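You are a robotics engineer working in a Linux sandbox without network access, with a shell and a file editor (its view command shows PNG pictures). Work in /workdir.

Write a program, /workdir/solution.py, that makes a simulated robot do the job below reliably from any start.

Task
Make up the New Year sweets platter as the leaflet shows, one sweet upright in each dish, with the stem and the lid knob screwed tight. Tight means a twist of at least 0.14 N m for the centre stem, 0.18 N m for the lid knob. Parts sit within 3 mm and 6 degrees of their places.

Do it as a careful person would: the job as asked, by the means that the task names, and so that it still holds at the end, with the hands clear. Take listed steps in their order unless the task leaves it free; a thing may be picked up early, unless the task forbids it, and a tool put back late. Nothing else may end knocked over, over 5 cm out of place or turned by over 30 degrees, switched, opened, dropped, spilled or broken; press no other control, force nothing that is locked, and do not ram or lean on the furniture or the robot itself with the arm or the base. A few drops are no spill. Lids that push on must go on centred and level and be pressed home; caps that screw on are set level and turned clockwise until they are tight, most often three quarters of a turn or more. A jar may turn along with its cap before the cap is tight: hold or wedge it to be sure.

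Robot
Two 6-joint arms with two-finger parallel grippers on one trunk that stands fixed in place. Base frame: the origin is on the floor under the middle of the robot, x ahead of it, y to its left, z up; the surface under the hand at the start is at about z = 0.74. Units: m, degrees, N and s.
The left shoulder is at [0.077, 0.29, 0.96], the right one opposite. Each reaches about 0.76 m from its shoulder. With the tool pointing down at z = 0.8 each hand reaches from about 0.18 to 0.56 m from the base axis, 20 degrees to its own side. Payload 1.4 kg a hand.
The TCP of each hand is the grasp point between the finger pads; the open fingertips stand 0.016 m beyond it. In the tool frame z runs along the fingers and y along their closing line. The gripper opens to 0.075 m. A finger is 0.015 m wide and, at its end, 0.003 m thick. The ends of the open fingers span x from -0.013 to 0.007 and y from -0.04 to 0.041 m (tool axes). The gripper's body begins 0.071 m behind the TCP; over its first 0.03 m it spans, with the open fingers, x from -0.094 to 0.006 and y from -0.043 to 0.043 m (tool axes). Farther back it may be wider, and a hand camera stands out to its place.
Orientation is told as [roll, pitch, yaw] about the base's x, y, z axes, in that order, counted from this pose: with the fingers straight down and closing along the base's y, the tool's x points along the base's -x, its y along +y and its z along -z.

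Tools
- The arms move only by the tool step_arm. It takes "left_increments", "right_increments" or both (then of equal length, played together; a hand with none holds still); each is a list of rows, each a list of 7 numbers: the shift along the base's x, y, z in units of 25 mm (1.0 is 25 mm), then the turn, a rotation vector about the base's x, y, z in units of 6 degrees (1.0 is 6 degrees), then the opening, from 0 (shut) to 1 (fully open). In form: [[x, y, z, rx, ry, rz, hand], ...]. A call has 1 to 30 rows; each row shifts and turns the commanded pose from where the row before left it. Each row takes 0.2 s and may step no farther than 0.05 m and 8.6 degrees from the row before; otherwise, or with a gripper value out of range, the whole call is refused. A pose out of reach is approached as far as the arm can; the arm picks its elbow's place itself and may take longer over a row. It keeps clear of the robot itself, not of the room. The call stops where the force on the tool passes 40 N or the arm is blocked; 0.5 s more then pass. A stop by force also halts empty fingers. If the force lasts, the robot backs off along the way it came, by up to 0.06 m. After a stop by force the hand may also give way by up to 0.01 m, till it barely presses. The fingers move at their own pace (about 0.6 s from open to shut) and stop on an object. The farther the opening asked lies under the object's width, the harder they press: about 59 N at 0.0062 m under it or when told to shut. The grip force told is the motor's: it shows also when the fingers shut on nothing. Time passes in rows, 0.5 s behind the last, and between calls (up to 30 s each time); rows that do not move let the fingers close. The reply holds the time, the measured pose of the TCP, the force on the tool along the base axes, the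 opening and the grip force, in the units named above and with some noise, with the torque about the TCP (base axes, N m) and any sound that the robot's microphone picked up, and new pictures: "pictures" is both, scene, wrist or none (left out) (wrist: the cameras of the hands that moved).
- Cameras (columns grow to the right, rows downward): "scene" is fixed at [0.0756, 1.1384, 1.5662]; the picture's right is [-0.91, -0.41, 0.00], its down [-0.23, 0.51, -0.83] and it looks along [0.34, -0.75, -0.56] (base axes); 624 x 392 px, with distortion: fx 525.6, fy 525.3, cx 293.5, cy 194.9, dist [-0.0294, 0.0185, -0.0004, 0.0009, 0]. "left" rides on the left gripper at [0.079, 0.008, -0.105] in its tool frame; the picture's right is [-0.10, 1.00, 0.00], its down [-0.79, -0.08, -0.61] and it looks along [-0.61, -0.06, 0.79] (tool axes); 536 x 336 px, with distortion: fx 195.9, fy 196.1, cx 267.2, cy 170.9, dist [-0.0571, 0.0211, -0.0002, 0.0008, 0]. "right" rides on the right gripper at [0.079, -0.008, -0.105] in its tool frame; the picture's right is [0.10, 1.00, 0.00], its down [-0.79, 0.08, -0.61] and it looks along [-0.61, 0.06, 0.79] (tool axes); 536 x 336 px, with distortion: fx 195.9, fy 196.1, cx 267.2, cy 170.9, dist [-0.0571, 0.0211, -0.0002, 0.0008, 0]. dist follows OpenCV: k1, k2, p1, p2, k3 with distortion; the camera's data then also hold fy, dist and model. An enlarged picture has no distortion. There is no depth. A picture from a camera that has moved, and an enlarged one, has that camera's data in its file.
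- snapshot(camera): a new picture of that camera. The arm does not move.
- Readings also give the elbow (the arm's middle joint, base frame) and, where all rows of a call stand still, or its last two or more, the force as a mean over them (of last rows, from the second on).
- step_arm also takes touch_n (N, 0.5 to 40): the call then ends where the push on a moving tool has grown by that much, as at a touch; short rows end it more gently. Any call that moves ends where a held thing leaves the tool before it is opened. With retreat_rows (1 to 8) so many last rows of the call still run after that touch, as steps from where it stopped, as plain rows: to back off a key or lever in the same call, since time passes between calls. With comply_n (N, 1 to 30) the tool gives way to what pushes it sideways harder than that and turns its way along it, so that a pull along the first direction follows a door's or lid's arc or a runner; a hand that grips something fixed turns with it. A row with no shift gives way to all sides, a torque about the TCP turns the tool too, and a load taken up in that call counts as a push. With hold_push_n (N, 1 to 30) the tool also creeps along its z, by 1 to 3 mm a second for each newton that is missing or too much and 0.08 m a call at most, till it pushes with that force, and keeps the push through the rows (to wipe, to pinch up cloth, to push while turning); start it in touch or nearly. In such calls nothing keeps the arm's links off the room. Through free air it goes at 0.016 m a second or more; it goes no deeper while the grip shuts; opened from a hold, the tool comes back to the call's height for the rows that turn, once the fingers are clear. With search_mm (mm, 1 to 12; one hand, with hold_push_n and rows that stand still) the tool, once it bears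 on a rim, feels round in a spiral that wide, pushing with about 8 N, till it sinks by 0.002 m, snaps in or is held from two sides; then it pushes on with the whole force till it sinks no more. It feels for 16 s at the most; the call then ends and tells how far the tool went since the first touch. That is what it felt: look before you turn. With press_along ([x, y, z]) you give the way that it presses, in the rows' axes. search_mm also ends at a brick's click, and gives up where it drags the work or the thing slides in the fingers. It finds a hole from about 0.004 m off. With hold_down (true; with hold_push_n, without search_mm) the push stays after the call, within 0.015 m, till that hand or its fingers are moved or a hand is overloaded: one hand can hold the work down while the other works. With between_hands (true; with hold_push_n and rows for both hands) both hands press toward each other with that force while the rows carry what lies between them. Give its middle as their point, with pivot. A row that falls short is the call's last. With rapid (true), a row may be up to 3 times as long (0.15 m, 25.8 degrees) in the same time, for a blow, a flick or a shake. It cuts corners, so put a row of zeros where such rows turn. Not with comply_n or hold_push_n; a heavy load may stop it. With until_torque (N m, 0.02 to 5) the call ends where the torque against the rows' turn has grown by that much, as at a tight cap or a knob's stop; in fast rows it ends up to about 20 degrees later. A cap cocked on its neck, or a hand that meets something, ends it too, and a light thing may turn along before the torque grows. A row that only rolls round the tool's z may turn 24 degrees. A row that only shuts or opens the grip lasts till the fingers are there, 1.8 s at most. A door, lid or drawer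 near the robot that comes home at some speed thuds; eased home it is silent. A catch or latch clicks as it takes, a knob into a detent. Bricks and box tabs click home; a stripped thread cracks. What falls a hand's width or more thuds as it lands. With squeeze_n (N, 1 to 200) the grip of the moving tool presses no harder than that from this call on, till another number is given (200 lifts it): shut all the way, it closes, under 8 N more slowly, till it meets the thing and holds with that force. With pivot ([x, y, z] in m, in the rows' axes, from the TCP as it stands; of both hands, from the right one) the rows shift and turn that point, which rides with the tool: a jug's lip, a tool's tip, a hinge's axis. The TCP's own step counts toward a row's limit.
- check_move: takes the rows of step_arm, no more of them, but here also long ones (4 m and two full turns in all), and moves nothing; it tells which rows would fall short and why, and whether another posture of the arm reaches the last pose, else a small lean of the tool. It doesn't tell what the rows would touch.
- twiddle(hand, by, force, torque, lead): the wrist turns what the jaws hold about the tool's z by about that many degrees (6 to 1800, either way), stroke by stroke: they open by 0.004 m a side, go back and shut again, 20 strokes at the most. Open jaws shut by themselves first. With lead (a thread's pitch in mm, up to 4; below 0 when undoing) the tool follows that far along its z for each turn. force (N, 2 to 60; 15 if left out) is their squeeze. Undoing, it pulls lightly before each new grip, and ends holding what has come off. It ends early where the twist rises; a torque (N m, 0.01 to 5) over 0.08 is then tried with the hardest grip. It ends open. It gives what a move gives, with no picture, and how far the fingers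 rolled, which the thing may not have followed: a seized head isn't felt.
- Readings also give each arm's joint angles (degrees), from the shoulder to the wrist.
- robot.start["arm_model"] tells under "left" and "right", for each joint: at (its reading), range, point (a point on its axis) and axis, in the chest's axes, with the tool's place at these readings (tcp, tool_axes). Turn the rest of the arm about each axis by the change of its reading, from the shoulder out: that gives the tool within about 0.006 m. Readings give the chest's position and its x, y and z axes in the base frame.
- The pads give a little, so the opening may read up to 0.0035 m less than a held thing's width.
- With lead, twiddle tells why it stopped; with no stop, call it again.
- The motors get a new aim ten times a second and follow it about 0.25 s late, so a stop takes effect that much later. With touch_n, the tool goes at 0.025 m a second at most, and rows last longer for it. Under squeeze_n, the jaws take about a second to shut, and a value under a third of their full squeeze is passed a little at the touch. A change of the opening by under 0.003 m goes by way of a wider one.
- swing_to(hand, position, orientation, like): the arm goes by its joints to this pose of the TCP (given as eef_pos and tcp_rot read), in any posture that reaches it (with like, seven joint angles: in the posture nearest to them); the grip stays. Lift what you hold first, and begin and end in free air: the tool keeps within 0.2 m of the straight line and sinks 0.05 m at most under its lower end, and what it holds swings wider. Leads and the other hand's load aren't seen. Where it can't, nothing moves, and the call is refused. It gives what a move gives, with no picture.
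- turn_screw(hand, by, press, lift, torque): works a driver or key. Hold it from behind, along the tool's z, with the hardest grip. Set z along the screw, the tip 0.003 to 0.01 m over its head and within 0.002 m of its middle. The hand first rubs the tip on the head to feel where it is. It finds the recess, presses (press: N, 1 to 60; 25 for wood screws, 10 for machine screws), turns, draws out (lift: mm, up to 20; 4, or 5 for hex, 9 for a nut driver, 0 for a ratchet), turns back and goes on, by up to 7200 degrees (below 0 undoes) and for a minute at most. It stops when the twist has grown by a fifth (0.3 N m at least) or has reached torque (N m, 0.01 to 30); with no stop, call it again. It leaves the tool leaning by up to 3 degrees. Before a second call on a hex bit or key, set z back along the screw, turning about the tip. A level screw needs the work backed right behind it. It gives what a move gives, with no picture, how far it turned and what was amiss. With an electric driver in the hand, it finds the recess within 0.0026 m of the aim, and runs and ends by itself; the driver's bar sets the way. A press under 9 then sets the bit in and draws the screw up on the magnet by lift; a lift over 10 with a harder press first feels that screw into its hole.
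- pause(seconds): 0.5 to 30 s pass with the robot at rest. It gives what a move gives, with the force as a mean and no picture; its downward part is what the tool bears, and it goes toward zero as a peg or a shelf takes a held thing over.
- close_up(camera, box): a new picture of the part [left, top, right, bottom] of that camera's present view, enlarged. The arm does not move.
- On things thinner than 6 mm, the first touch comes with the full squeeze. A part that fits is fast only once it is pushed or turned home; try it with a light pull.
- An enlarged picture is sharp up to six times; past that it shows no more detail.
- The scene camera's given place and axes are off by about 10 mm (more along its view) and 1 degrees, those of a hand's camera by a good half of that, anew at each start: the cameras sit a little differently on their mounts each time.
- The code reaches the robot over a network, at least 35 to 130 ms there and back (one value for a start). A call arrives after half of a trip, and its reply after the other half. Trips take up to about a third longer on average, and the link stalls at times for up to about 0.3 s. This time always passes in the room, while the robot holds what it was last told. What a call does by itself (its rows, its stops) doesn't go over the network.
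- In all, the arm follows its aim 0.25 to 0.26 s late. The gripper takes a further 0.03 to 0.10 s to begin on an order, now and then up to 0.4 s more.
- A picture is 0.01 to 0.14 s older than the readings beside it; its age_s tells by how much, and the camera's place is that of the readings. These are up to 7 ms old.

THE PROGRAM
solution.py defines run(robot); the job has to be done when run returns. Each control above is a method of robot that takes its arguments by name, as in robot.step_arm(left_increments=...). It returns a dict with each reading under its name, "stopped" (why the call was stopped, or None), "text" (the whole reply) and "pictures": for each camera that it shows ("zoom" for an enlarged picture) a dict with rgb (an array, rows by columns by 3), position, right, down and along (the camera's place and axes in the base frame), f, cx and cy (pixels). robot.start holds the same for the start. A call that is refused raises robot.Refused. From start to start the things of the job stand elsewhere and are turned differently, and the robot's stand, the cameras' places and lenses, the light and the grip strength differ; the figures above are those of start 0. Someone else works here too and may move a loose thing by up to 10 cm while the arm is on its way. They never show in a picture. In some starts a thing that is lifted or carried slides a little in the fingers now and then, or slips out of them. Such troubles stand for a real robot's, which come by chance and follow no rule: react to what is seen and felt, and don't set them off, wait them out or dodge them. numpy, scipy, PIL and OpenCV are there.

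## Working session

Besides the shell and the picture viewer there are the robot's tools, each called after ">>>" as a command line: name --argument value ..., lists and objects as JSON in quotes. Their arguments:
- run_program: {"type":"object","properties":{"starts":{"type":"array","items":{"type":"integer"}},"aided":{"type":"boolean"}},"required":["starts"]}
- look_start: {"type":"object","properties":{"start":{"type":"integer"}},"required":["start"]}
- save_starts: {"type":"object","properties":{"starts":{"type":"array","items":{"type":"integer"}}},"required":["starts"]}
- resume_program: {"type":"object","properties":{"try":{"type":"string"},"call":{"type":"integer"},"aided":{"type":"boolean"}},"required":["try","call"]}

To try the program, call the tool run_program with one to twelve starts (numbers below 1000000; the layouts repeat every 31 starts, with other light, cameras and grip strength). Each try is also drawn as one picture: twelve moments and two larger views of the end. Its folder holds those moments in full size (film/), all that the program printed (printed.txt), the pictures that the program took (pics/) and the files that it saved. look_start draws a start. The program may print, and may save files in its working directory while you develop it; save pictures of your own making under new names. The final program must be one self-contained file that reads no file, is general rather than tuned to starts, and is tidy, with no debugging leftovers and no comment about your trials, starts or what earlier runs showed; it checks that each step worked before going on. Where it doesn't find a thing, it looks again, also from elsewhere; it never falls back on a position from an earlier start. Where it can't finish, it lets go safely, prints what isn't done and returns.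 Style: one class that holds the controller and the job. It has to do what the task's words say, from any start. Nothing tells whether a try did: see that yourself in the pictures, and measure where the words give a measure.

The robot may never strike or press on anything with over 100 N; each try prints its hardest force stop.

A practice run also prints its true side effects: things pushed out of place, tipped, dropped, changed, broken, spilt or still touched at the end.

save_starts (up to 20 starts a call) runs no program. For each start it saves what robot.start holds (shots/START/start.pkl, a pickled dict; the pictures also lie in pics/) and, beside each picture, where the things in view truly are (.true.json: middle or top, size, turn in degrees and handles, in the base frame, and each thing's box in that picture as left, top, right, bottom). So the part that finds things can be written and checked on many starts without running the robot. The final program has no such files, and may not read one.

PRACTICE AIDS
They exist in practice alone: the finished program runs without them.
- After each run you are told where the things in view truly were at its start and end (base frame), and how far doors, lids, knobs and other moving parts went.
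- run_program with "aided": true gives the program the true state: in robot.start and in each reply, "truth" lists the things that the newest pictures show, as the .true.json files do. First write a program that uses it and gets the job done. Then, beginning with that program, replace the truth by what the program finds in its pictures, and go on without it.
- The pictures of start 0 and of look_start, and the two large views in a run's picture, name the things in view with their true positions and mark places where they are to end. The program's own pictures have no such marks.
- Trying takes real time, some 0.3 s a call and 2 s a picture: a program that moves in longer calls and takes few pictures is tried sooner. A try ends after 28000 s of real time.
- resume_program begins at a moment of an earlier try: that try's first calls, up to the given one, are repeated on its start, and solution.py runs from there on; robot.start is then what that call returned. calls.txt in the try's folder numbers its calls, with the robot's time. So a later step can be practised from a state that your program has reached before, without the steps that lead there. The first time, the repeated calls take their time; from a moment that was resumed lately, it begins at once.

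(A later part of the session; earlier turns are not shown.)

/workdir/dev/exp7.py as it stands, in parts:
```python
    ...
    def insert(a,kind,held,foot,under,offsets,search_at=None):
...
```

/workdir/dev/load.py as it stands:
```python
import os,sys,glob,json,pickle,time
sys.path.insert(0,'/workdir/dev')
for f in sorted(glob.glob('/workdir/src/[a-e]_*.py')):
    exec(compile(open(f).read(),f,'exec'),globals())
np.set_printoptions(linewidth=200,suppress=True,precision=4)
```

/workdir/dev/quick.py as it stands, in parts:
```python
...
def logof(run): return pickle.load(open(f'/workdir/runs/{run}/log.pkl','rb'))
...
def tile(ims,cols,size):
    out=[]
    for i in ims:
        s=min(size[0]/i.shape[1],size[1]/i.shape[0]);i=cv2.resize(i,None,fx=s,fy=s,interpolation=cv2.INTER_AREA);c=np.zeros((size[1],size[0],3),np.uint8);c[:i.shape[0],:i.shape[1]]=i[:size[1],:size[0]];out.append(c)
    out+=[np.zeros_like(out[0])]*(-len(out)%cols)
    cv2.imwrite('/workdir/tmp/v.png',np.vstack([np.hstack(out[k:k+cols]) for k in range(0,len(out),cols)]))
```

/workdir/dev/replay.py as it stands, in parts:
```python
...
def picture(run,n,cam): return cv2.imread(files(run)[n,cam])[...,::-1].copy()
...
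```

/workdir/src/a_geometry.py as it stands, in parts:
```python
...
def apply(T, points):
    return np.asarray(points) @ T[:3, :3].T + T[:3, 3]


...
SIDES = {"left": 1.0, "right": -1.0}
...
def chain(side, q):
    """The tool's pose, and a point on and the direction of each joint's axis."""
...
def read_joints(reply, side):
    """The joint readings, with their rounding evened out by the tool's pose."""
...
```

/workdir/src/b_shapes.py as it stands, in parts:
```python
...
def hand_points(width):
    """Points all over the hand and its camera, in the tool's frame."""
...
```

```bash
cd /workdir && cat dev/quick.py dev/spy.py dev/drops.py dev/ed.py; cat tmp/l1.py; cat tmp/t.sh; cat dev/build.py
```

```text
"""quick(run): job state and views of a run without replaying it: state at the next checkpoint for the arms, at the last one for things."""
import sys;sys.path.insert(0,'/workdir/dev')
from load import *
from replay import picture
import zlib,functools
NAME={'round platter':'platter','cream petal dish':'cream','green petal dish':'green','jelly cup':'jelly','chocolate ingot':'ingot','platter lid':'lid','centre stem':'stem','lid knob':'knob'}
H=dict(platter=.012,cream=.012,green=.012,jelly=.016,ingot=.0155,lid=.0255,stem=.034,knob=.013)
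@functools.lru_cache(2)
def logof(run): return pickle.load(open(f'/workdir/runs/{run}/log.pkl','rb'))
def job_at(run,n):
    D=logof(run);k=max(k for k in D['states'] if k<=n);S=pickle.loads(D['states'][k][2]);j=Job.__new__(Job)
    j.room=np.frombuffer(zlib.decompress(S.pop('room_z')),np.float32).reshape(MAP_SIZE).copy();vars(j).update(S)
    for nm,_,r in D['log'][k:n]:
        if 'left_eef_pos' in r: j.note(r)
    return j
def view_at(run,n):
    j=job_at(run,n);nm,k,r=logof(run)['log'][n-1];cam,p=next(iter(r['pictures'].items()));im=picture(run,n,cam)
    v=j.view_of(j.arms[k['camera']],dict(p,rgb=im));v.rgb=im;v.truth=r.get('truth');v.n=n;return v
def offset(run,n):
    """believed minus true, from the platter"""
    j=job_at(run,n)
    for nm,_,r in logof(run)['log'][n::-1]:
        for t in r.get('truth') or [] if r.get('pictures') else []:
            if t['name']=='round platter': return np.r_[j.platter.T[:2,3]-t['centre'][:2],0]
def draw(w,items,scale=1):
    im=cv2.resize(w.rgb[...,::-1],None,fx=scale,fy=scale,interpolation=cv2.INTER_CUBIC)
    for parts,T,col in items:
        for u,v in edges_in(w,parts,T)[1]: cv2.circle(im,(int((u+.5)*scale),int((v+.5)*scale)),max(1,im.shape[1]//300),col,-1)
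    return im
def tile(ims,cols,size):
    out=[]
    for i in ims:
        s=min(size[0]/i.shape[1],size[1]/i.shape[0]);i=cv2.resize(i,None,fx=s,fy=s,interpolation=cv2.INTER_AREA);c=np.zeros((size[1],size[0],3),np.uint8);c[:i.shape[0],:i.shape[1]]=i[:size[1],:size[0]];out.append(c)
    out+=[np.zeros_like(out[0])]*(-len(out)%cols)
    cv2.imwrite('/workdir/tmp/v.png',np.vstack([np.hstack(out[k:k+cols]) for k in range(0,len(out),cols)]))


# ================================================================ DEV HOOKS
import pickle, sys, time, traceback, functools
np.set_printoptions(linewidth=200, suppress=True, precision=4)
KIND={'round platter':('platter',90),'cream petal dish':('cream',90),'green petal dish':('green',90),'jelly cup':('jelly',0),'chocolate ingot':('ingot',0),'platter lid':('lid',0),'centre stem':('stem',0),'lid knob':('knob',0)}
class Spy:
    def __init__(s,robot):
        s.robot=robot;s.start=robot.start;s.Refused=robot.Refused;s.log=[];s.last=robot.start;s.truth=robot.start.get('truth',[]);s.n=0
    def __getattr__(s,name):
        def call(**k):
            s.n+=1
            r=getattr(s.robot,name)(**k)
            s.log.append((name,k,{a:({c:{d:e for d,e in p.items() if d!='rgb'} for c,p in b.items()} if a=='pictures' else b) for a,b in r.items()}))
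            if 'left_eef_pos' in r: s.last=r
            if r.get('truth') and r.get('pictures'): s.truth=r['truth']
            if r.get('stopped'): say('   !! stop:',r['stopped'][:150])
            for l in r.get('text','').split('\n'):
                if 'heard' in l or 'out of reach' in l: say('   !!',l[:200])
            return r
        return call
DEV=SimpleNamespace(spy=None,out=sys.stdout,depth=0,job=None)
def say(*a): print(f'{DEV.spy.n:4d} {DEV.spy.last["time"]:6.1f}',' '*DEV.depth,*a,file=DEV.out,flush=True)
def truth_of(kind,T):
    c=[t for t in DEV.spy.truth if KIND.get(t['name'],(0,))[0]==kind]
    if not c or T is None: return 'no truth'
    t=min(c,key=lambda t:np.hypot(*(np.array(t['centre'][:2])-T[:2,3])))
    mid=apply(T,[0,0,dict(stem=.034,lid=.025,jelly=.016,ingot=.0155).get(kind,.013)]);f=KINDS[kind].folds
    return 'err mm %s z %.1f yaw %.1f tilt est %.1f true %s'%(((mid[:2]-t['centre'][:2])*1e3).round(1),(T[2,3]-t['foot_top_z'][0])*1e3,0 if f==24 else wrapped(heading(T)/DEG-t['yaw']-KIND[t['name']][1],360/f),lean_of(T)/DEG,t['tilt'])
def fT(T): return 'None' if T is None else '[%.1f %.1f %.1f y%.0f]'%(T[0,3]*1e3,T[1,3]*1e3,(T[2,3]-TABLE)*1e3,heading(T)/DEG)
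def hook_(name,before=None,after=None):
    f=getattr(Job,name)
    @functools.wraps(f)
    def g(self,*a,**k):
        if before: say(name,before(self,*a,**k))
        DEV.depth+=1
        try: r=f(self,*a,**k)
        finally: DEV.depth-=1
        if after: say(name,'->',after(self,r,*a,**k))
        return r
    setattr(Job,name,g)
def ft(arm): r=DEV.spy.last;return 'F %s M %s w %.4f'%(r[arm.side+'_ft_force'],r[arm.side+'_ft_torque'],arm.width)
def fmove(m): return f'{m.arm.side} {m.thing.kind}#{m.thing.number} {fT(m.source)} to {fT(m.goal)} {"seat" if m.seat else "spot"} strain {m.strain:.2f} tilt {m.grasp.tilt/DEG:.0f} lean {lean_of(m.source)/DEG:.0f}>{lean_of(m.goal)/DEG:.0f} at {(m.grasp.tool[:2,3]*1e3).round()}'
def all_things(j):
    DEV.spy.truth=getattr(DEV,'all',DEV.spy.start.get('truth',[]))
    return ''.join(f'\n      {t.kind}#{t.number} {"LOST" if t.lost else fT(t.T)} {truth_of(t.kind,t.T)}' for t in j.things)+''.join(f'\n      {a.side} {(a.errors[:6]/DEG).round(1)} {(a.errors[6:9]*1e3).round(1)} {(a.errors[9:12]/DEG).round(2)} {(a.errors[12:15]*1e3).round(1)} {(a.errors[15:]/DEG).round(2)}' for a in j.arms.values())
hook_('make_out',after=lambda j,r,v:all_things(j))
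hook_('check_fingers',after=lambda j,r,a:f'{a.side} {(a.errors[6:9]*1e3).round(1)} {(a.errors[9:12]/DEG).round(2)}')
hook_('carry',before=lambda j,m:fmove(m))
hook_('drag',before=lambda j,g:fT(j.platter.T)+' to '+fT(g),after=lambda j,r,g:fT(j.platter.T)+truth_of('platter',j.platter.T))
hook_('hook',before=lambda j,t:fT(t.T))
hook_('recover',before=lambda j:'')
hook_('screw_down',before=lambda j,t:t.kind)
hook_('pick',after=lambda j,r,m:ft(m.arm))
hook_('measure',after=None)
hook_('leads',after=lambda j,r,v,t:f'{t.kind} {[(p*1e3).round().tolist() for p in r]}')
hook_('examine',after=lambda j,r,t,p:f'{t.kind} lost={t.lost} {fT(t.T)} {truth_of(t.kind,t.T)}')
hook_('set_upright',before=lambda j,t:f'{t.kind} lean {lean_of(t.T)/DEG:.0f}')
_att=attitude
def attitude(*a):
    T,m=_att(*a);say('attitude',a[2],'views',len(a[0]),'match %.2f'%m,fT(T),truth_of(a[2],T));return T,m
hook_('look_after',after=lambda j,r,v,t:f'{t.kind} {fT(t.T)} {truth_of(t.kind,t.T)}')
_ch=Job.check_hold
def ch_(j,a):
    h=a.held;_ch(j,a);T=j.tool(a);say('check_hold',f'change {(step_between(T@h,T@a.held)/np.repeat([1e-3,DEG],3)).round(1)} {truth_of(a.thing.kind,T@a.held)}')
Job.check_hold=ch_
_trim=Job.trim
def trim_(j,arm,point,goal,within,joint,others=PLUNGERS):
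    def m(): return np.linalg.norm((apply(j.tool(arm,j.solved(arm,arm.q,point,goal,others) if others else None),point)-goal))*1e3
    n=DEV.spy.n;b=m();_trim(j,arm,point,goal,within,joint,others)
    if DEV.spy.n>n: say('trim',joint,'%.1f -> %.1f'%(b,m()),DEV.spy.n-n,'calls')
Job.trim=trim_
def rel(a,p,g): return (rz(-bearing(a.side,pose(g)))@(p-g)*1e3).round(1)
hook_('plunge',after=lambda j,r,a,p,g:f'miss {rel(a,r,g)} at z {(r[2]-TABLE)*1e3:.1f} '+ft(a))
_land=Job.land
def land_(j,arm,point,goal,depth):
    fo=j.follow;rec=[]
    def f2(a,path):
        q=j.solved(a,a.q,point,goal,[1]);rec.append(rel(a,apply(j.tool(a,q),point),goal));return fo(a,path)
    j.follow=f2;DEV.depth+=1
    try: r=_land(j,arm,point,goal,depth)
    finally: del j.follow;DEV.depth-=1
    say('land','aimed',rec[-1],'sank %.1f of %.1f'%(r*1e3,depth*1e3),'end',rel(arm,apply(j.tool(arm),point),goal),'q6 %.0f'%(arm.q[5]/DEG),ft(arm));return r
Job.land=land_
hook_('descend',after=lambda j,r,a,T:f'miss {rel(a,apply(j.tool(a),PAD),apply(T,PAD))}')
hook_('check_seat',after=lambda j,r,a,t,s,p:f'{t.kind} {((t.seated[:3,3]-p[:3,3])*1e3).round(1)}')
hook_('tighten',after=lambda j,r,a,*x:f'{bool(r)} q6 {a.q[5]/DEG:.1f} '+ft(a))
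hook_('clasp',after=lambda j,r,a,*x:f'q6 {a.q[5]/DEG:.1f} z {(j.tool(a)[2,3]-TABLE)*1e3:.1f} '+ft(a))
class Cap(BaseException): pass
DEV.mishaps=0;DEV.states={};DEV.max_mishaps=9;DEV.max_time=3200
_rec=Job.recover
def rec_(j):
    DEV.mishaps+=1
    if DEV.mishaps>DEV.max_mishaps: raise Cap()
    _rec(j)
Job.recover=rec_
def checkpoint(name):
    f=getattr(Job,name)
    def g(j,*a):
        if DEV.spy.last['time']>DEV.max_time: raise Cap()
        S={k:v for k,v in vars(j).items() if k not in('robot','room')};S['room_z']=zlib.compress(j.room.tobytes())
        DEV.states[DEV.spy.n]=(name,a,pickle.dumps(S));say('==',name,*a);return f(j,*a)
    setattr(Job,name,g)
import zlib,base64
checkpoint('advance');checkpoint('draw_platter')
def restored(state):
    name,a,S=state;S=pickle.loads(S);j=Job.__new__(Job);j.room=np.frombuffer(zlib.decompress(S.pop('room_z')),np.float32).reshape(MAP_SIZE).copy();vars(j).update(S);j.robot=DEV.spy
    for arm in j.arms.values():
        for m in [arm.move] if arm.move else []: m.grasp=min(GRASPS[m.thing.kind],key=lambda g:np.abs(g.tool-m.grasp.tool).sum())
    j.survey=lambda:True
    if name=='advance': j.draw_platter=lambda:True
    return j
ZOK=dict(cream=.758,green=.758,jelly=.766,ingot=.765,stem=.786,lid=.782,knob=.821)
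def verdict(truth):
    T={}
    for t in truth:
        if t['name'] in KIND: T.setdefault(KIND[t['name']][0],[]).append(t)
    if 'platter' not in T: return 'no platter'
    p=T['platter'][0];P=standing(p['centre'][:2],wrapped((p['yaw']+90)*DEG,2*np.pi/3));out=[];bad=0
    for s in seats():
        G=P@s.T;t=min(T.get(s.kind,[dict(centre=[9,9,9],yaw=0,tilt=0)]),key=lambda t:np.hypot(*(t['centre'][:2]-G[:2,3])))
        d=np.hypot(*(t['centre'][:2]-G[:2,3]))*1e3;z=(t['centre'][2]-ZOK[s.kind])*1e3;f=KINDS[s.kind].folds
        y=0 if f==24 else wrapped(t['yaw']+KIND[t['name']][1]-heading(G)/DEG,360/f) if 'name' in t else 0
        b=d>3 or abs(z)>1.5 or abs(y)>6 or t['tilt']>3;bad+=b;out.append(f'{s.kind[:2]} {d:.1f}'+(f' BAD z{z:.0f} y{y:.0f} t{t["tilt"]}' if b else ''))
    return f'VERDICT {bad} bad: '+', '.join(out)
def run(robot):
    DEV.spy=Spy(robot);DEV.out=open('out.txt','w');t0=time.process_time()
    globals()['print']=lambda *a,**k:(__import__('builtins').print(*a,**k),'file' in k or say('PRINT',*a))
    try:
        DEV.job=restored(pickle.loads(zlib.decompress(base64.b64decode(STATE)))) if 'STATE' in globals() else Job(DEV.spy)
        (globals().get('experiment') or Job.work)(DEV.job)
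    except Cap: print('CAPPED')
    except BaseException:
        traceback.print_exc(file=DEV.out);raise
    finally:
        if 'truth' in robot.start: say(verdict(DEV.spy.snapshot(camera='scene')['truth']))
        say('end; cpu',round(time.process_time()-t0))
        pickle.dump(dict(start={k:v for k,v in robot.start.items()},log=DEV.spy.log,states=DEV.states),open('log.pkl','wb'));DEV.out.close()

# ---- experiment: things are let go of on the way
DEV.max_mishaps=70;DEV.max_time=3000;DEV.drop=None;DEV.dropped={}
DEV.chance=dict(stem=.7,knob=.7,lid=.6,cream=.2,green=.2,jelly=.55,ingot=.55)
_cross=Job.cross
def cross_(j,arm,T):
    t=arm.thing
    if t and sys._getframe(3).f_code.co_name=='carry' and not arm.move.grasp.tumbling and DEV.dropped.get(t.number,0)<1 and DEV.rng.random()<DEV.chance.get(t.kind,0):
        DEV.drop=(arm,t);DEV.dropped[t.number]=1
    _cross(j,arm,T)
Job.cross=cross_
def step_(s,**k):
    call=Spy.__getattr__(s,'step_arm')
    if not DEV.drop: return call(**k)
    (arm,t),DEV.drop=DEV.drop,None;key=arm.side+'_increments';rows=[list(r) for r in k[key]];n=int(DEV.rng.integers(max(1,len(rows)-4)));rows=rows[:n+4]
    for r in rows[n:]: r[6]=min(1,(arm.width+.014)/.075)
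    call(**{key:rows});r=call(**{key:[[0]*6+[rows[-1][6]]]*4+[[0]*7]*4});T=DEV.job.tool(arm)@arm.held
    s.snapshot(camera='scene');c=[u for u in s.truth if KIND.get(u['name'],(0,))[0]==t.kind and not any(o is not t and o.kind==t.kind and np.hypot(*(o.T[:2,3]-u['centre'][:2]))<.025 for o in DEV.job.things)]
    say('PRINT DROP',t.kind,'from',fT(T),'->',[(u['centre'],u['tilt']) for u in c],'platter',fT(DEV.job.platter.T))
    return dict(r,stopped='dropped')
Spy.step_arm=step_
def experiment(j):
    DEV.rng=np.random.default_rng(int(abs(sum(DEV.spy.start['left_eef_pos']))*1e5));Job.screw_down=no_screw
    j.persist(j.survey)
    if j.platter.T[0,3]<.47:
        arm=j.arms['right'];x,y=j.platter.T[:2,3];j.travel(arm,pose([x+.10,y-.1,.885],tool_axes(0,22*DEG)));j.look(arm)
        for dy,z in ((-.07,.04),(-.14,.04),(-.07,.11),(-.14,.11)): j.look(arm,np.array([[x+.155+(z+s*.05)/1.6,y+dy+u*.055,TABLE+z+s*.05] for s in (-1,1) for u in (-1,1)]))
        say('PRINT leaflet')
    for step in [(j.draw_platter,)]+[(j.advance,k) for k in ORDER]:
        for _ in range(3):
            try: j.persist(*step);break
            except LookupError as e:
                say('PRINT GIVING UP',e);j.recover();j.things=[t for t in j.things if not t.lost]
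                for t in j.things:
                    if t.kind in SMALL and lean_of(t.T)>12*DEG: t.T,t.done=standing(t.T[:2,3]),True
                if len(step)>1 and not any(t.kind==step[1] for t in j.things): break
def no_screw(j,t): t.tight=True
def sub(p,*pairs):
    p='/workdir/'+p;s=open(p).read()
    for a,b in zip(pairs[::2],pairs[1::2]):
        assert s.count(a)==1,(p,a,s.count(a));s=s.replace(a,b)
    open(p,'w').write(s)
def between(p,a,b,new):
    p='/workdir/'+p;s=open(p).read();assert s.count(a)==1,(a,s.count(a));i=s.index(a);j=s.index(b,i+1) if b else len(s);open(p,'w').write(s[:i]+new+s[j:])
A,B,C,D,E='src/a_geometry.py src/b_shapes.py src/c_vision.py src/d_plan.py src/e_job.py'.split()
import sys;sys.path.insert(0,'/workdir/dev')
from quick import *
outs=[]
for run in ('023_start3','023_start16'):
  for n in (60,61):
    im=picture(run,n,'zoom');g=np.float32(im).mean(2);f=np.float32(im)
    m=np.uint8(g<0.62*np.percentile(g,80));m=cv2.morphologyEx(m,cv2.MORPH_CLOSE,np.ones((3,3)))
    cs=[c for c in cv2.findContours(m,cv2.RETR_EXTERNAL,cv2.CHAIN_APPROX_NONE)[0] if 8000<cv2.contourArea(c)<40000 and 4*np.pi*cv2.contourArea(c)/cv2.arcLength(c,True)**2>.75]
    if not cs: print('none');continue
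    (cx,cy),(a,b),ang=cv2.fitEllipse(cs[0]);a+=1;b+=1;t=ang*DEG;Rm=np.array([[np.cos(t),-np.sin(t)],[np.sin(t),np.cos(t)]])
    A=Rm@np.diag([a/2,b/2])@Rm.T/(119*3);M=np.c_[A,np.array([cx,cy])-A@[375,375]]
    o=cv2.warpAffine(im,M,(750,750),flags=cv2.INTER_CUBIC|cv2.WARP_INVERSE_MAP);of=np.float32(o)
    w=np.uint8((of[...,0]-of[...,2]>.33*of[...,0])&(of[...,1]>.5*of[...,0])&(of[...,0]>of[...,1]*.98));w=cv2.morphologyEx(w,cv2.MORPH_CLOSE,np.ones((15,15)));w=cv2.morphologyEx(w,cv2.MORPH_OPEN,np.ones((21,21)))
    P=[]
    for c in cv2.findContours(w,cv2.RETR_EXTERNAL,cv2.CHAIN_APPROX_NONE)[0]:
        if cv2.contourArea(c)>3000:
            e=cv2.fitEllipse(c);P.append((*e[0],*e[1]));cv2.ellipse(o,e,(0,0,255),1)
    P=np.array(P)/3;c=P[:,:2].mean(0);print(run,n,'px dia',round(a),'radii',np.linalg.norm(P[:,:2]-c,axis=1).round(1),'sizes',P[:,2:].round(1).tolist());outs.append(o[...,::-1])
tile(outs[:2],2,(750,750))
awk -v a=$2 -v b=$3 '$1>=a && $1<=b' /workdir/runs/$1/out.txt | grep -v "trim\|descend\|recover\|leads -> [a-z]* \[\]\|${5:-plunge}" | sed 's/  */ /g; s/err mm //; s/the commanded pose is now the measured one//' | cut -c1-${4:-165}
"""build.py [final] [extra.py ...]"""
import sys,glob
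src=''.join(open(f).read() for f in sorted(glob.glob('/workdir/src/[a-e]_*.py')))
if 'final' not in sys.argv:
    src+=open('/workdir/dev/spy.py').read()+''.join(open(f).read() for f in sys.argv[1:])
open('/workdir/solution.py','w').write(src)
```

```bash
cd /workdir && python3 tmp/l1.py; python3 - <<'E'
import json,glob
f=sorted(glob.glob('/workdir/shots/*/pics/*scene*.true.json'))[0]
d=json.load(open(f))
print(f);print(json.dumps(d)[:2500])
E
```

```text
none
023_start3 61 px dia 146 radii [79.7 85.1 66.9 13.8 77.3 58.8 64.2 94.8] sizes [[39.2, 39.5], [29.9, 43.9], [29.7, 44.4], [46.6, 47.6], [39.5, 41.3], [37.5, 41.4], [29.2, 44.3], [19.0, 86.7]]
023_start16 60 px dia 148 radii [50.4 64.1 50.9 84.  20.7 63.1 92.2 83.2 72.7 83.1] sizes [[99.8, 164.0], [44.0, 44.6], [31.2, 44.9], [31.3, 46.1], [50.9, 53.7], [43.6, 44.0], [44.3, 44.6], [30.9, 45.7], [58.2, 132.4], [311.4, 430.4]]
023_start16 61 px dia 146 radii [51.7 74.1 70.6 75.   3.7 67.8 72.7 68.9 94.4 90.9] sizes [[125.4, 180.4], [44.0, 44.5], [31.2, 45.1], [31.5, 46.0], [51.3, 53.8], [43.4, 43.9], [44.1, 44.5], [31.0, 45.3], [36.8, 115.6], [53.4, 127.6]]
/workdir/shots/0/pics/000_scene.true.json
{"time_s": 0.0, "things": [{"name": "round platter", "centre": [0.552, 0.022, 0.752], "size": [0.238, 0.238, 0.024], "yaw": -90.0, "tilt": 0, "foot_top_z": [0.74, 0.764], "box": [257, 170, 344, 222]}, {"name": "cream petal dish", "centre": [0.397, 0.224, 0.752], "size": [0.104, 0.084, 0.024], "yaw": -10.0, "tilt": 0, "foot_top_z": [0.74, 0.764], "box": [301, 238, 340, 272]}, {"name": "jelly cup", "centre": [0.394, 0.09, 0.756], "size": [0.044, 0.044, 0.032], "yaw": -176.0, "tilt": 0, "foot_top_z": [0.74, 0.772], "box": [339, 210, 356, 229]}, {"name": "green petal dish", "centre": [0.388, 0.342, 0.752], "size": [0.104, 0.084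, 0.024], "yaw": 10.0, "tilt": 0, "foot_top_z": [0.74, 0.764], "box": [284, 268, 331, 304]}, {"name": "chocolate ingot", "centre": [0.438, -0.137, 0.755], "size": [0.048, 0.033, 0.031], "yaw": 2.0, "tilt": 0, "foot_top_z": [0.74, 0.771], "box": [351, 169, 367, 181]}, {"name": "cream petal dish", "centre": [0.522, 0.235, 0.752], "size": [0.104, 0.084, 0.024], "yaw": 85.0, "tilt": 0, "foot_top_z": [0.74, 0.764], "box": [259, 230, 297, 261]}, {"name": "jelly cup", "centre": [0.366, -0.064, 0.756], "size": [0.044, 0.044, 0.032], "yaw": -170.0, "tilt": 0, "foot_top_z": [0.74, 0.772], "box": [368, 183, 384, 200]}, {"name": "green petal dish", "centre": [0.514, 0.495, 0.752], "size": [0.104, 0.084, 0.024], "yaw": -90.0, "tilt": 0, "foot_top_z": [0.74, 0.764], "box": [197, 290, 245, 332]}, {"name": "chocolate ingot", "centre": [0.366, -0.405, 0.755], "size": [0.048, 0.033, 0.031], "yaw": 99.0, "tilt": 0, "foot_top_z": [0.74, 0.771], "box": [402, 135, 412, 146]}, {"name": "cream petal dish", "centre": [0.643, 0.217, 0.752], "size": [0.104, 0.084, 0.024], "yaw": 102.0, "tilt": 0, "foot_top_z": [0.74, 0.764], "box": [218, 210, 254, 242]}, {"name": "jelly cup", "centre": [0.38, -0.201, 0.756], "size": [0.044, 0.044, 0.032], "yaw": 128.0, "tilt": 0, "foot_top_z": [0.74, 0.772], "box": [379, 160, 393, 175]}, {"name": "green petal dish", "centre": [0.723, 0.384, 0.752], "size": [0.104, 0.084, 0.024], "yaw": 88.0, "tilt": 0, "foot_top_z": [0.74, 0.764], "box": [153, 242, 195, 275]}, {"name": "chocolate ingot", "centre": [0.399, -0.292, 0.755], "size": [0.048, 0.033, 0.031], "yaw": 160.0, "tilt": 0, "foot_top_z": [0.74, 0.771], "box": [381, 151, 394, 160]}, {"name": "platter lid", "centre": [0.634, -0.367, 0.766], "size": [0.236, 0.232, 0.051], "yaw": -165.0, "tilt": 0, "foot_top_z": [0.74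, 0.791], "box": [289, 108, 361, 150]}, {"name": "centre stem", "c
```

View /workdir/tmp/v.png

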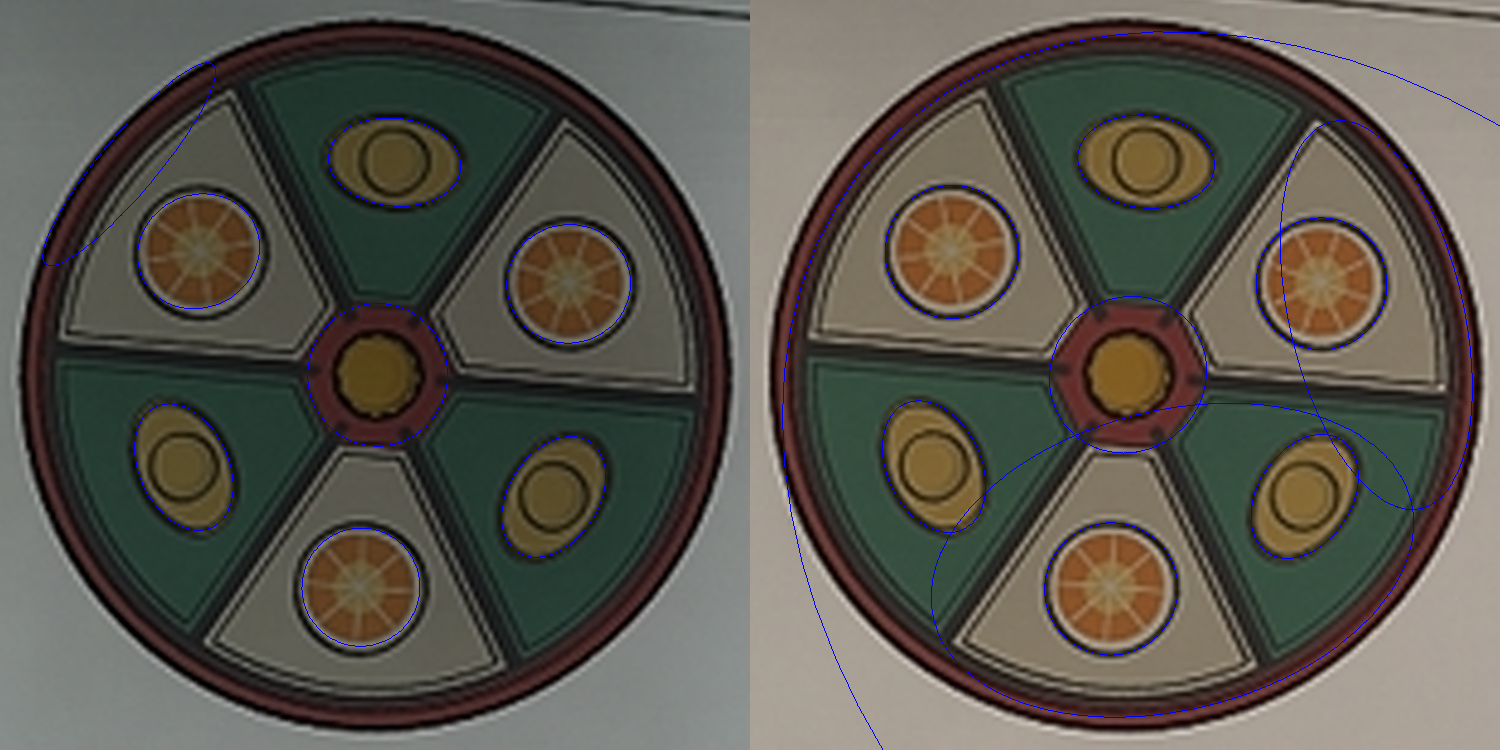

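```bash
cd /workdir && cat > tmp/l2.py <<'E'
import sys;sys.path.insert(0,'/workdir/dev')
from quick import *
import glob
run='023_start16'
L=logof(run)['log']
ims=[]
for n in range(55,63):
    nm,k,r=L[n-1]
    if r.get('pictures'):
        cam=next(iter(r['pictures']));ims.append(picture(run,n,cam)[...,::-1]);print(n,nm,k,ims[-1].shape)
tile(ims[-5:]+[cv2.imread('/workdir/start0/pics/000_scene.png')],3,(660,520))
E
python3 tmp/l2.py
```

```text
56 snapshot {'camera': 'right'} (336, 536, 3)
59 snapshot {'camera': 'right'} (336, 536, 3)
60 close_up {'camera': 'right', 'box': [251, 114, 354, 223]} (332, 536, 3)
61 close_up {'camera': 'right', 'box': [203, 109, 309, 220]} (332, 536, 3)
62 close_up {'camera': 'right', 'box': [246, 170, 350, 277]} (332, 536, 3)
```

View /workdir/tmp/v.png

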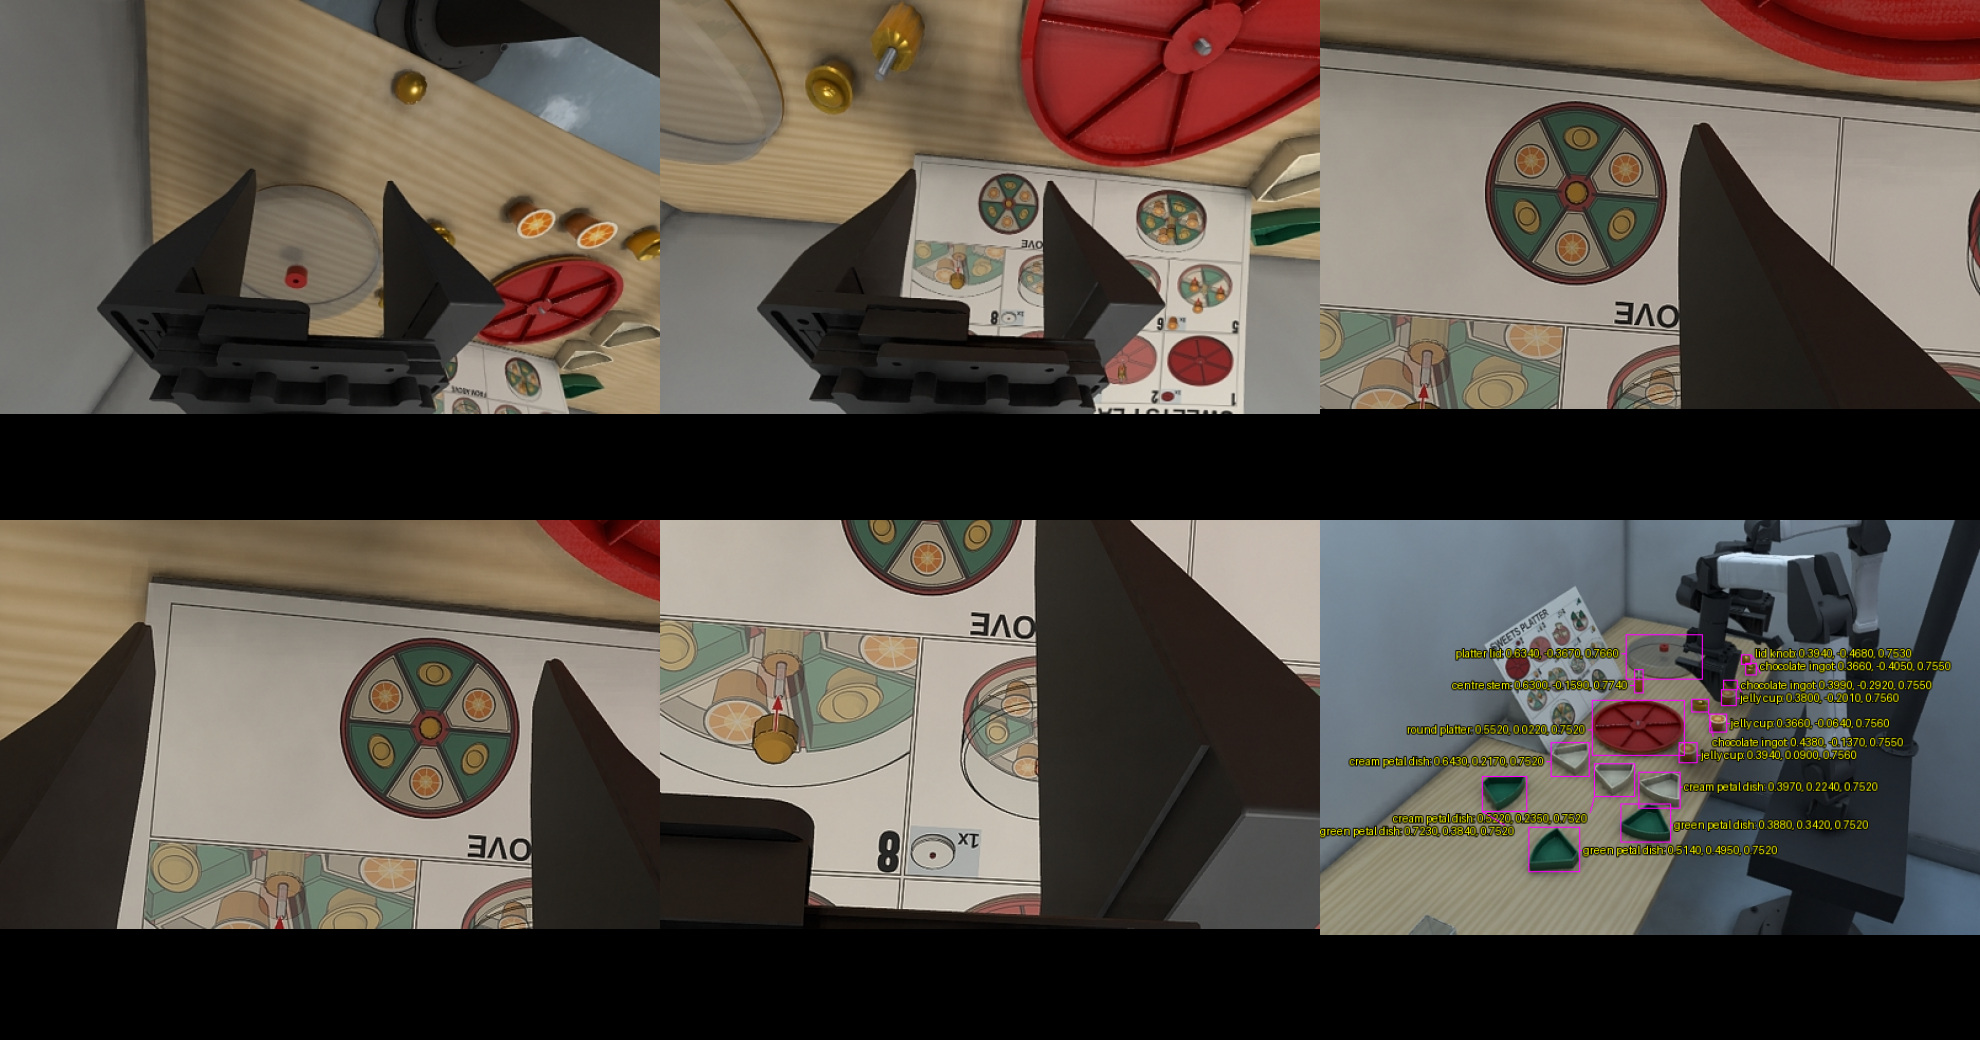

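```bash
cd /workdir && sh tmp/t.sh 023_start17 790 860 260 | head -30; python3 - <<'E'
import json,glob,numpy as np
P=[]
for f in glob.glob('/workdir/shots/*/pics/000_scene.true.json'):
    d=json.load(open(f))['things'];P.append([t['centre'][:2] for t in d if t['name']=='round platter'][0])
P=np.array(P);print(P.min(0),P.max(0),len(P))
E
```

```text
 792 1457.5 attitude ingot views 3 match 0.62 [417.8 228.9 8.4 y4] [-12.6 6. ] z 16.4 yaw 3.7 tilt est 73.9 true 76
 792 1457.5 examine -> ingot lost=False [417.8 228.9 10.7 y4] [-12.6 6. ] z 18.7 yaw 3.7 tilt est 73.9 true 76
 792 1457.5 set_upright ingot lean 74
 792 1457.5 carry right ingot#13 [417.8 228.9 10.7 y4] to [375.0 205.0 0.0 y90] spot strain 2.28 tilt -35 lean 74>0 at [0. 5.]
 797 1474.2 look_after -> ingot [415.3 228.6 9.1 y4] [-15.3 5.5] z 17.1 yaw 4.0 tilt est 77.4 true 76
 803 1487.2 pick -> F [2.0, 2.5, -0.6] M [-0.01, 0.01, -0.01] w 0.0450
 806 1495.6 !! right hand out of reach, approached as far as the arm can: row 21 (row 21: the arm would meet the other arm; short by 0.012 m and 7.0 degrees)
 808 1496.4 check_hold change [-1.1 -0.1 -0.2 -0.6 0.8 -0.3] [-15.4 2.9] z 1.9 yaw -0.0 tilt est 20.3 true 18
 809 1497.4 !! right hand out of reach, approached as far as the arm can: row 1 (row 1: the arm would meet the other arm; short by 0.013 m and 3.0 degrees)
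 811 1498.3 !! right hand out of reach, approached as far as the arm can: row 1 (row 1: the arm would meet the other arm; short by 0.004 m and 1.0 degrees)
 813 1499.2 !! right hand out of reach, approached as far as the arm can: row 1 (row 1: the arm would meet the other arm; short by 0.005 m and 1.0 degrees)
 815 1500.1 !! right hand out of reach, approached as far as the arm can: row 1 (row 1: the arm would meet the other arm; short by 0.005 m and 1.0 degrees)
 817 1501.0 !! right hand out of reach, approached as far as the arm can: row 1 (row 1: the arm would meet the other arm; short by 0.005 m and 1.0 degrees)
 819 1501.9 !! right hand out of reach, approached as far as the arm can: row 1 (row 1: the arm would meet the other arm; short by 0.005 m and 1.0 degrees)
 821 1503.0 !! right hand out of reach, approached as far as the arm can: row 2 (row 2: the arm would meet the other arm; short by 0.01 m and 2.0 degrees)
 825 1506.8 !! right hand out of reach, approached as far as the arm can: row 1 (row 1: the arm would meet the other arm; short by 0.004 m and 0.0 degrees)
 827 1508.5 !! right hand out of reach, approached as far as the arm can: row 1 (row 1: the arm would meet the other arm; short by 0.005 m and 0.0 degrees)
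 828 1509.3 !! right hand out of reach, approached as far as the arm can: row 1 (row 1: the arm would meet the other arm; short by 0.018 m and 6.0 degrees)
 831 1512.0 !! left hand out of reach, approached as far as the arm can: row 2 (row 2: the arm would meet the other arm; short by 0.015 m and 5.0 degrees)
 833 1512.8 leads -> ingot [[394.0, -47.0, 756.0]]
 835 1515.5 !! left hand out of reach, approached as far as the arm can: row 2 (row 2: the arm would meet the other arm; short by 0.019 m and 3.0 degrees)
 840 1517.0 !! left hand out of reach, approached as far as the arm can: row 2 (row 2: the arm would meet the other arm; short by 0.014 m and 5.0 degrees)
 845 1520.0 !! left hand out of reach, approached as far as the arm can: row 2 (row 2: the arm would meet the other arm; short by 0.02 m and 2.0 degrees)
 848 1520.8 attitude ingot views 3 match 0.23 [336.1 54.5 88.5 y-98] [ -49.3 -113.6] z 88.5 yaw 13.9 tilt est 68.1 true 0
 848 1520.8 examine -> ingot lost=True [375.0 205.0 0.0 y90] [ 3. 42.] z 0.0 yaw 22.0 tilt est 0.0 true 0
 850 1526.9 !! left hand out of reach, approached as far as the arm can: row 2 (row 2: the arm would meet the other arm; short by 0.012 m and 6.0 degrees)
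 852 1527.7 leads -> ingot [[377.0, -45.0, 760.0], [383.0, -55.0, 756.0]]
 854 1530.4 !! left hand out of reach, approached as far as the arm can: row 2 (row 2: the arm would meet the other arm; short by 0.022 m and 5.0 degrees)
 859 1533.3 !! left hand out of reach, approached as far as the arm can: row 2 (row 2: the arm would meet the other arm; short by 0.014 m and 5.0 degrees)
[ 0.447 -0.04 ] [0.605 0.16 ] 32
```

```bash
cd /workdir && grep -h "would meet\|keeps clear\|robot itself" runs/02[0-3]_start*/out.txt | cut -c1-220 | sed 's/^ *[0-9]* *[0-9.]* *//' | sort | uniq -c | sort -rn | head; grep -l "would meet" runs/0*/out.txt
```

```text
     28 !! left hand out of reach, approached as far as the arm can: row 1 (row 1: the arm would meet the other arm; short by 0.006 m and 2.0 degrees)
     18 !! left hand out of reach, approached as far as the arm can: row 1 (row 1: the arm would meet the other arm; short by 0.01 m and 1.0 degrees)
     15 !! left hand out of reach, approached as far as the arm can: row 1 (row 1: the arm would meet the other arm; short by 0.009 m and 1.0 degrees)
     15 !! left hand out of reach, approached as far as the arm can: row 1 (row 1: the arm would meet the other arm; short by 0.007 m and 2.0 degrees)
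     10 !! left hand out of reach, approached as far as the arm can: row 1 (row 1: the arm would meet the other arm; short by 0.01 m and 2.0 degrees)
      7 !! left hand out of reach, approached as far as the arm can: row 1 (row 1: the arm would meet the other arm; short by 0.013 m and 3.0 degrees)
      5 !! right hand out of reach, approached as far as the arm can: row 1 (row 1: the arm would meet the other arm; short by 0.005 m and 1.0 degrees)
      5 !! left hand out of reach, approached as far as the arm can: row 1 (row 1: the arm would meet the other arm; short by 0.003 m and 0.0 degrees)
      4 !! left hand out of reach, approached as far as the arm can: row 1 (row 1: the arm would meet the other arm; short by 0.006 m and 3.0 degrees)
      3 !! left hand out of reach, approached as far as the arm can: row 1 (row 1: the arm would meet the other arm; short by 0.014 m and 2.0 degrees)
runs/019_start12/out.txt
runs/022_start11/out.txt
runs/023_start12/out.txt
runs/023_start16/out.txt
runs/023_start17/out.txt
```

```bash
cd /workdir && for r in 022_start11 023_start12 023_start16; do echo == $r; grep -B3 "would meet" runs/$r/out.txt | head -12 | cut -c1-230; grep -c "would meet" runs/$r/out.txt; done
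cat > tmp/k1.py <<'E'
import sys;sys.path.insert(0,'/workdir/dev')
from quick import *
def skeleton(side,q,width=0.075):
    T,P,_=chain(side,q)
    links=np.vstack([np.linspace(a,b,6) for a,b in zip(P[2:4],P[3:5])]+[np.linspace(P[4],P[4]+0.06*T[:3,2],3)])
    return links,apply(T,hand_points(width))
from scipy.spatial import cKDTree
def gaps(r):
    (la,ha),(lb,hb)=[skeleton(s,read_joints(r,s),r[s+'_grip_width']) for s in SIDES]
    d=lambda a,b:cKDTree(a).query(b)[0].min()
    return np.array([d(ha,hb),d(ha,lb),d(la,hb),d(la,lb)])
for run in sys.argv[1:]:
    L=logof(run)['log'];G=[];k=0
    for n,(nm,kw,r) in enumerate(L):
        if nm=='step_arm':
            g=gaps(r);G.append(g)
            if 'would meet' in r['text'] and k<4: k+=1;print(run,n+1,g.round(3),r['left_eef_pos'],r['left_tcp_rot'],r['right_eef_pos'],r['right_tcp_rot'])
    print(run,'min',np.min(G,0).round(3))
E
python3 tmp/k1.py 022_start11 023_start12 023_start16 023_start17 022_start0 022_start10
```

```text
== 022_start11
 740 1349.0  == advance knob
 740 1349.0  carry right knob#15 [315.8 -365.9 0.0 y-15] to [415.1 20.5 66.7 y103] seat strain 0.18 tilt 20 at [-6.  0.]
 743 1356.5    look_after -> knob [314.2 -365.4 0.0 y-15] err mm [21.2  1.6] z 0.0 yaw 0.0 tilt est 0.0 true 0
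 745 1361.6         !! right hand out of reach, approached as far as the arm can: row 14 (row 14: the arm would meet the robot's body; short by 0.003 m and 0.0 degrees)
1
== 023_start12
 456  872.7   plunge -> miss [-0.8 -0.5 -0.4] at z 76.2 F [0.1, -0.1, -2.4] M [0.0, -0.03, 0.01] w 0.0138
 456  872.7  == advance green
 456  872.7  carry left green#7 [300.0 250.0 0.0 y-160] to [345.0 220.0 0.0 y-60] spot strain 2.79 tilt 10 lean 0>0 at [41. -4.]
 458  881.2       !! left hand out of reach, approached as far as the arm can: row 6 (row 6: the arm would meet the robot's body; short by 0.003 m and 7.0 degrees)
--
 480  929.0   plunge -> miss [-0.6 -0.6  0.2] at z 77.2 F [0.7, -0.2, -2.8] M [0.01, -0.05, -0.04] w 0.0400
 480  929.0  == advance green
 480  929.0  carry left green#7 [300.0 251.6 0.0 y-158] to [345.0 220.0 0.0 y-60] spot strain 2.89 tilt 20 lean 0>0 at [41. -6.]
 482  936.4       !! left hand out of reach, approached as far as the arm can: row 2 (row 2: the arm would meet the robot's body; short by 0.005 m and 4.0 degrees)
--
 510  996.6   plunge -> miss [0.5 2.2 0.8] at z 78.4 F [0.8, -1.5, -1.0] M [-0.01, -0.07, 0.03] w 0.0394
 510  996.6  == advance green
3
== 023_start16
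 785 1458.7   plunge -> miss [-0.  0.  0.] at z 161.0 F [0.2, -0.3, -0.6] M [0.03, 0.0, 0.03] w 0.0751
 785 1458.7  == advance knob
 785 1458.7  carry right knob#15 [242.1 -235.8 0.0 y75] to [411.3 39.1 66.7 y107] seat strain 0.25 tilt 20 lean 0>0 at [-6.  0.]
 787 1463.0       !! right hand out of reach, approached as far as the arm can: row 13 (row 13: the arm would meet the robot's body; short by 0.012 m and 2.0 degrees)
1
022_start11 745 [0.592 0.614 0.655 0.616] [0.2365, 0.3279, 0.9552] [0.2, -7.4, 7.6] [0.2881, -0.36, 0.7778] [-1.0, -16.6, -12.5]
022_start11 min [0.122 0.19  0.16  0.224]
023_start12 458 [0.38  0.468 0.431 0.517] [0.3025, 0.2247, 0.8182] [-0.1, -46.1, 39.0] [0.2643, -0.3307, 0.9642] [0.1, -13.2, -8.9]
023_start12 482 [0.351 0.441 0.369 0.451] [0.2599, 0.2411, 0.8181] [14.1, -53.4, 50.3] [0.2643, -0.3307, 0.9643] [0.2, -13.2, -8.9]
023_start12 512 [0.384 0.47  0.431 0.509] [0.2612, 0.2484, 0.82] [6.0, -40.1, 55.6] [0.2643, -0.3306, 0.9643] [0.2, -13.2, -8.9]
023_start12 min [0.071 0.118 0.144 0.178]
023_start16 787 [0.444 0.51  0.536 0.592] [0.2473, 0.3344, 0.9586] [-0.4, -8.7, 9.1] [0.2327, -0.2401, 0.817] [-3.2, -22.7, 76.7]
023_start16 min [0.114 0.2   0.157 0.233]
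023_start17 806 [0.047 0.075 0.151 0.164] [0.2708, 0.3285, 0.964] [-2.5, -14.0, 13.3] [0.3652, 0.1684, 0.7989] [-5.7, 15.7, 154.8]
023_start17 809 [0.043 0.074 0.145 0.162] [0.2708, 0.3285, 0.964] [-2.5, -13.9, 13.3] [0.3683, 0.1727, 0.8077] [-7.2, 16.0, 154.6]
023_start17 810 [0.043 0.075 0.145 0.162] [0.2705, 0.3286, 0.964] [-2.5, -13.9, 13.3] [0.3682, 0.1715, 0.8078] [-6.8, 16.0, 154.7]
023_start17 811 [0.043 0.075 0.145 0.162] [0.2705, 0.3286, 0.964] [-2.5, -13.9, 13.3] [0.3682, 0.1716, 0.8078] [-6.8, 16.0, 154.7]
023_start17 min [0.    0.007 0.031 0.056]Traceback (most recent call last):
  File "/workdir/tmp/k1.py", line 13, in <module>
    L=logof(run)['log'];G=[];k=0
      ~~~~~^^^^^
  File "/workdir/dev/quick.py", line 9, in logof
    def logof(run): return pickle.load(open(f'/workdir/runs/{run}/log.pkl','rb'))
                                       ~~~~^^^^^^^^^^^^^^^^^^^^^^^^^^^^^^^^^^^^^
FileNotFoundError: [Errno 2] No such file or directory: '/workdir/runs/022_start0/log.pkl'
```

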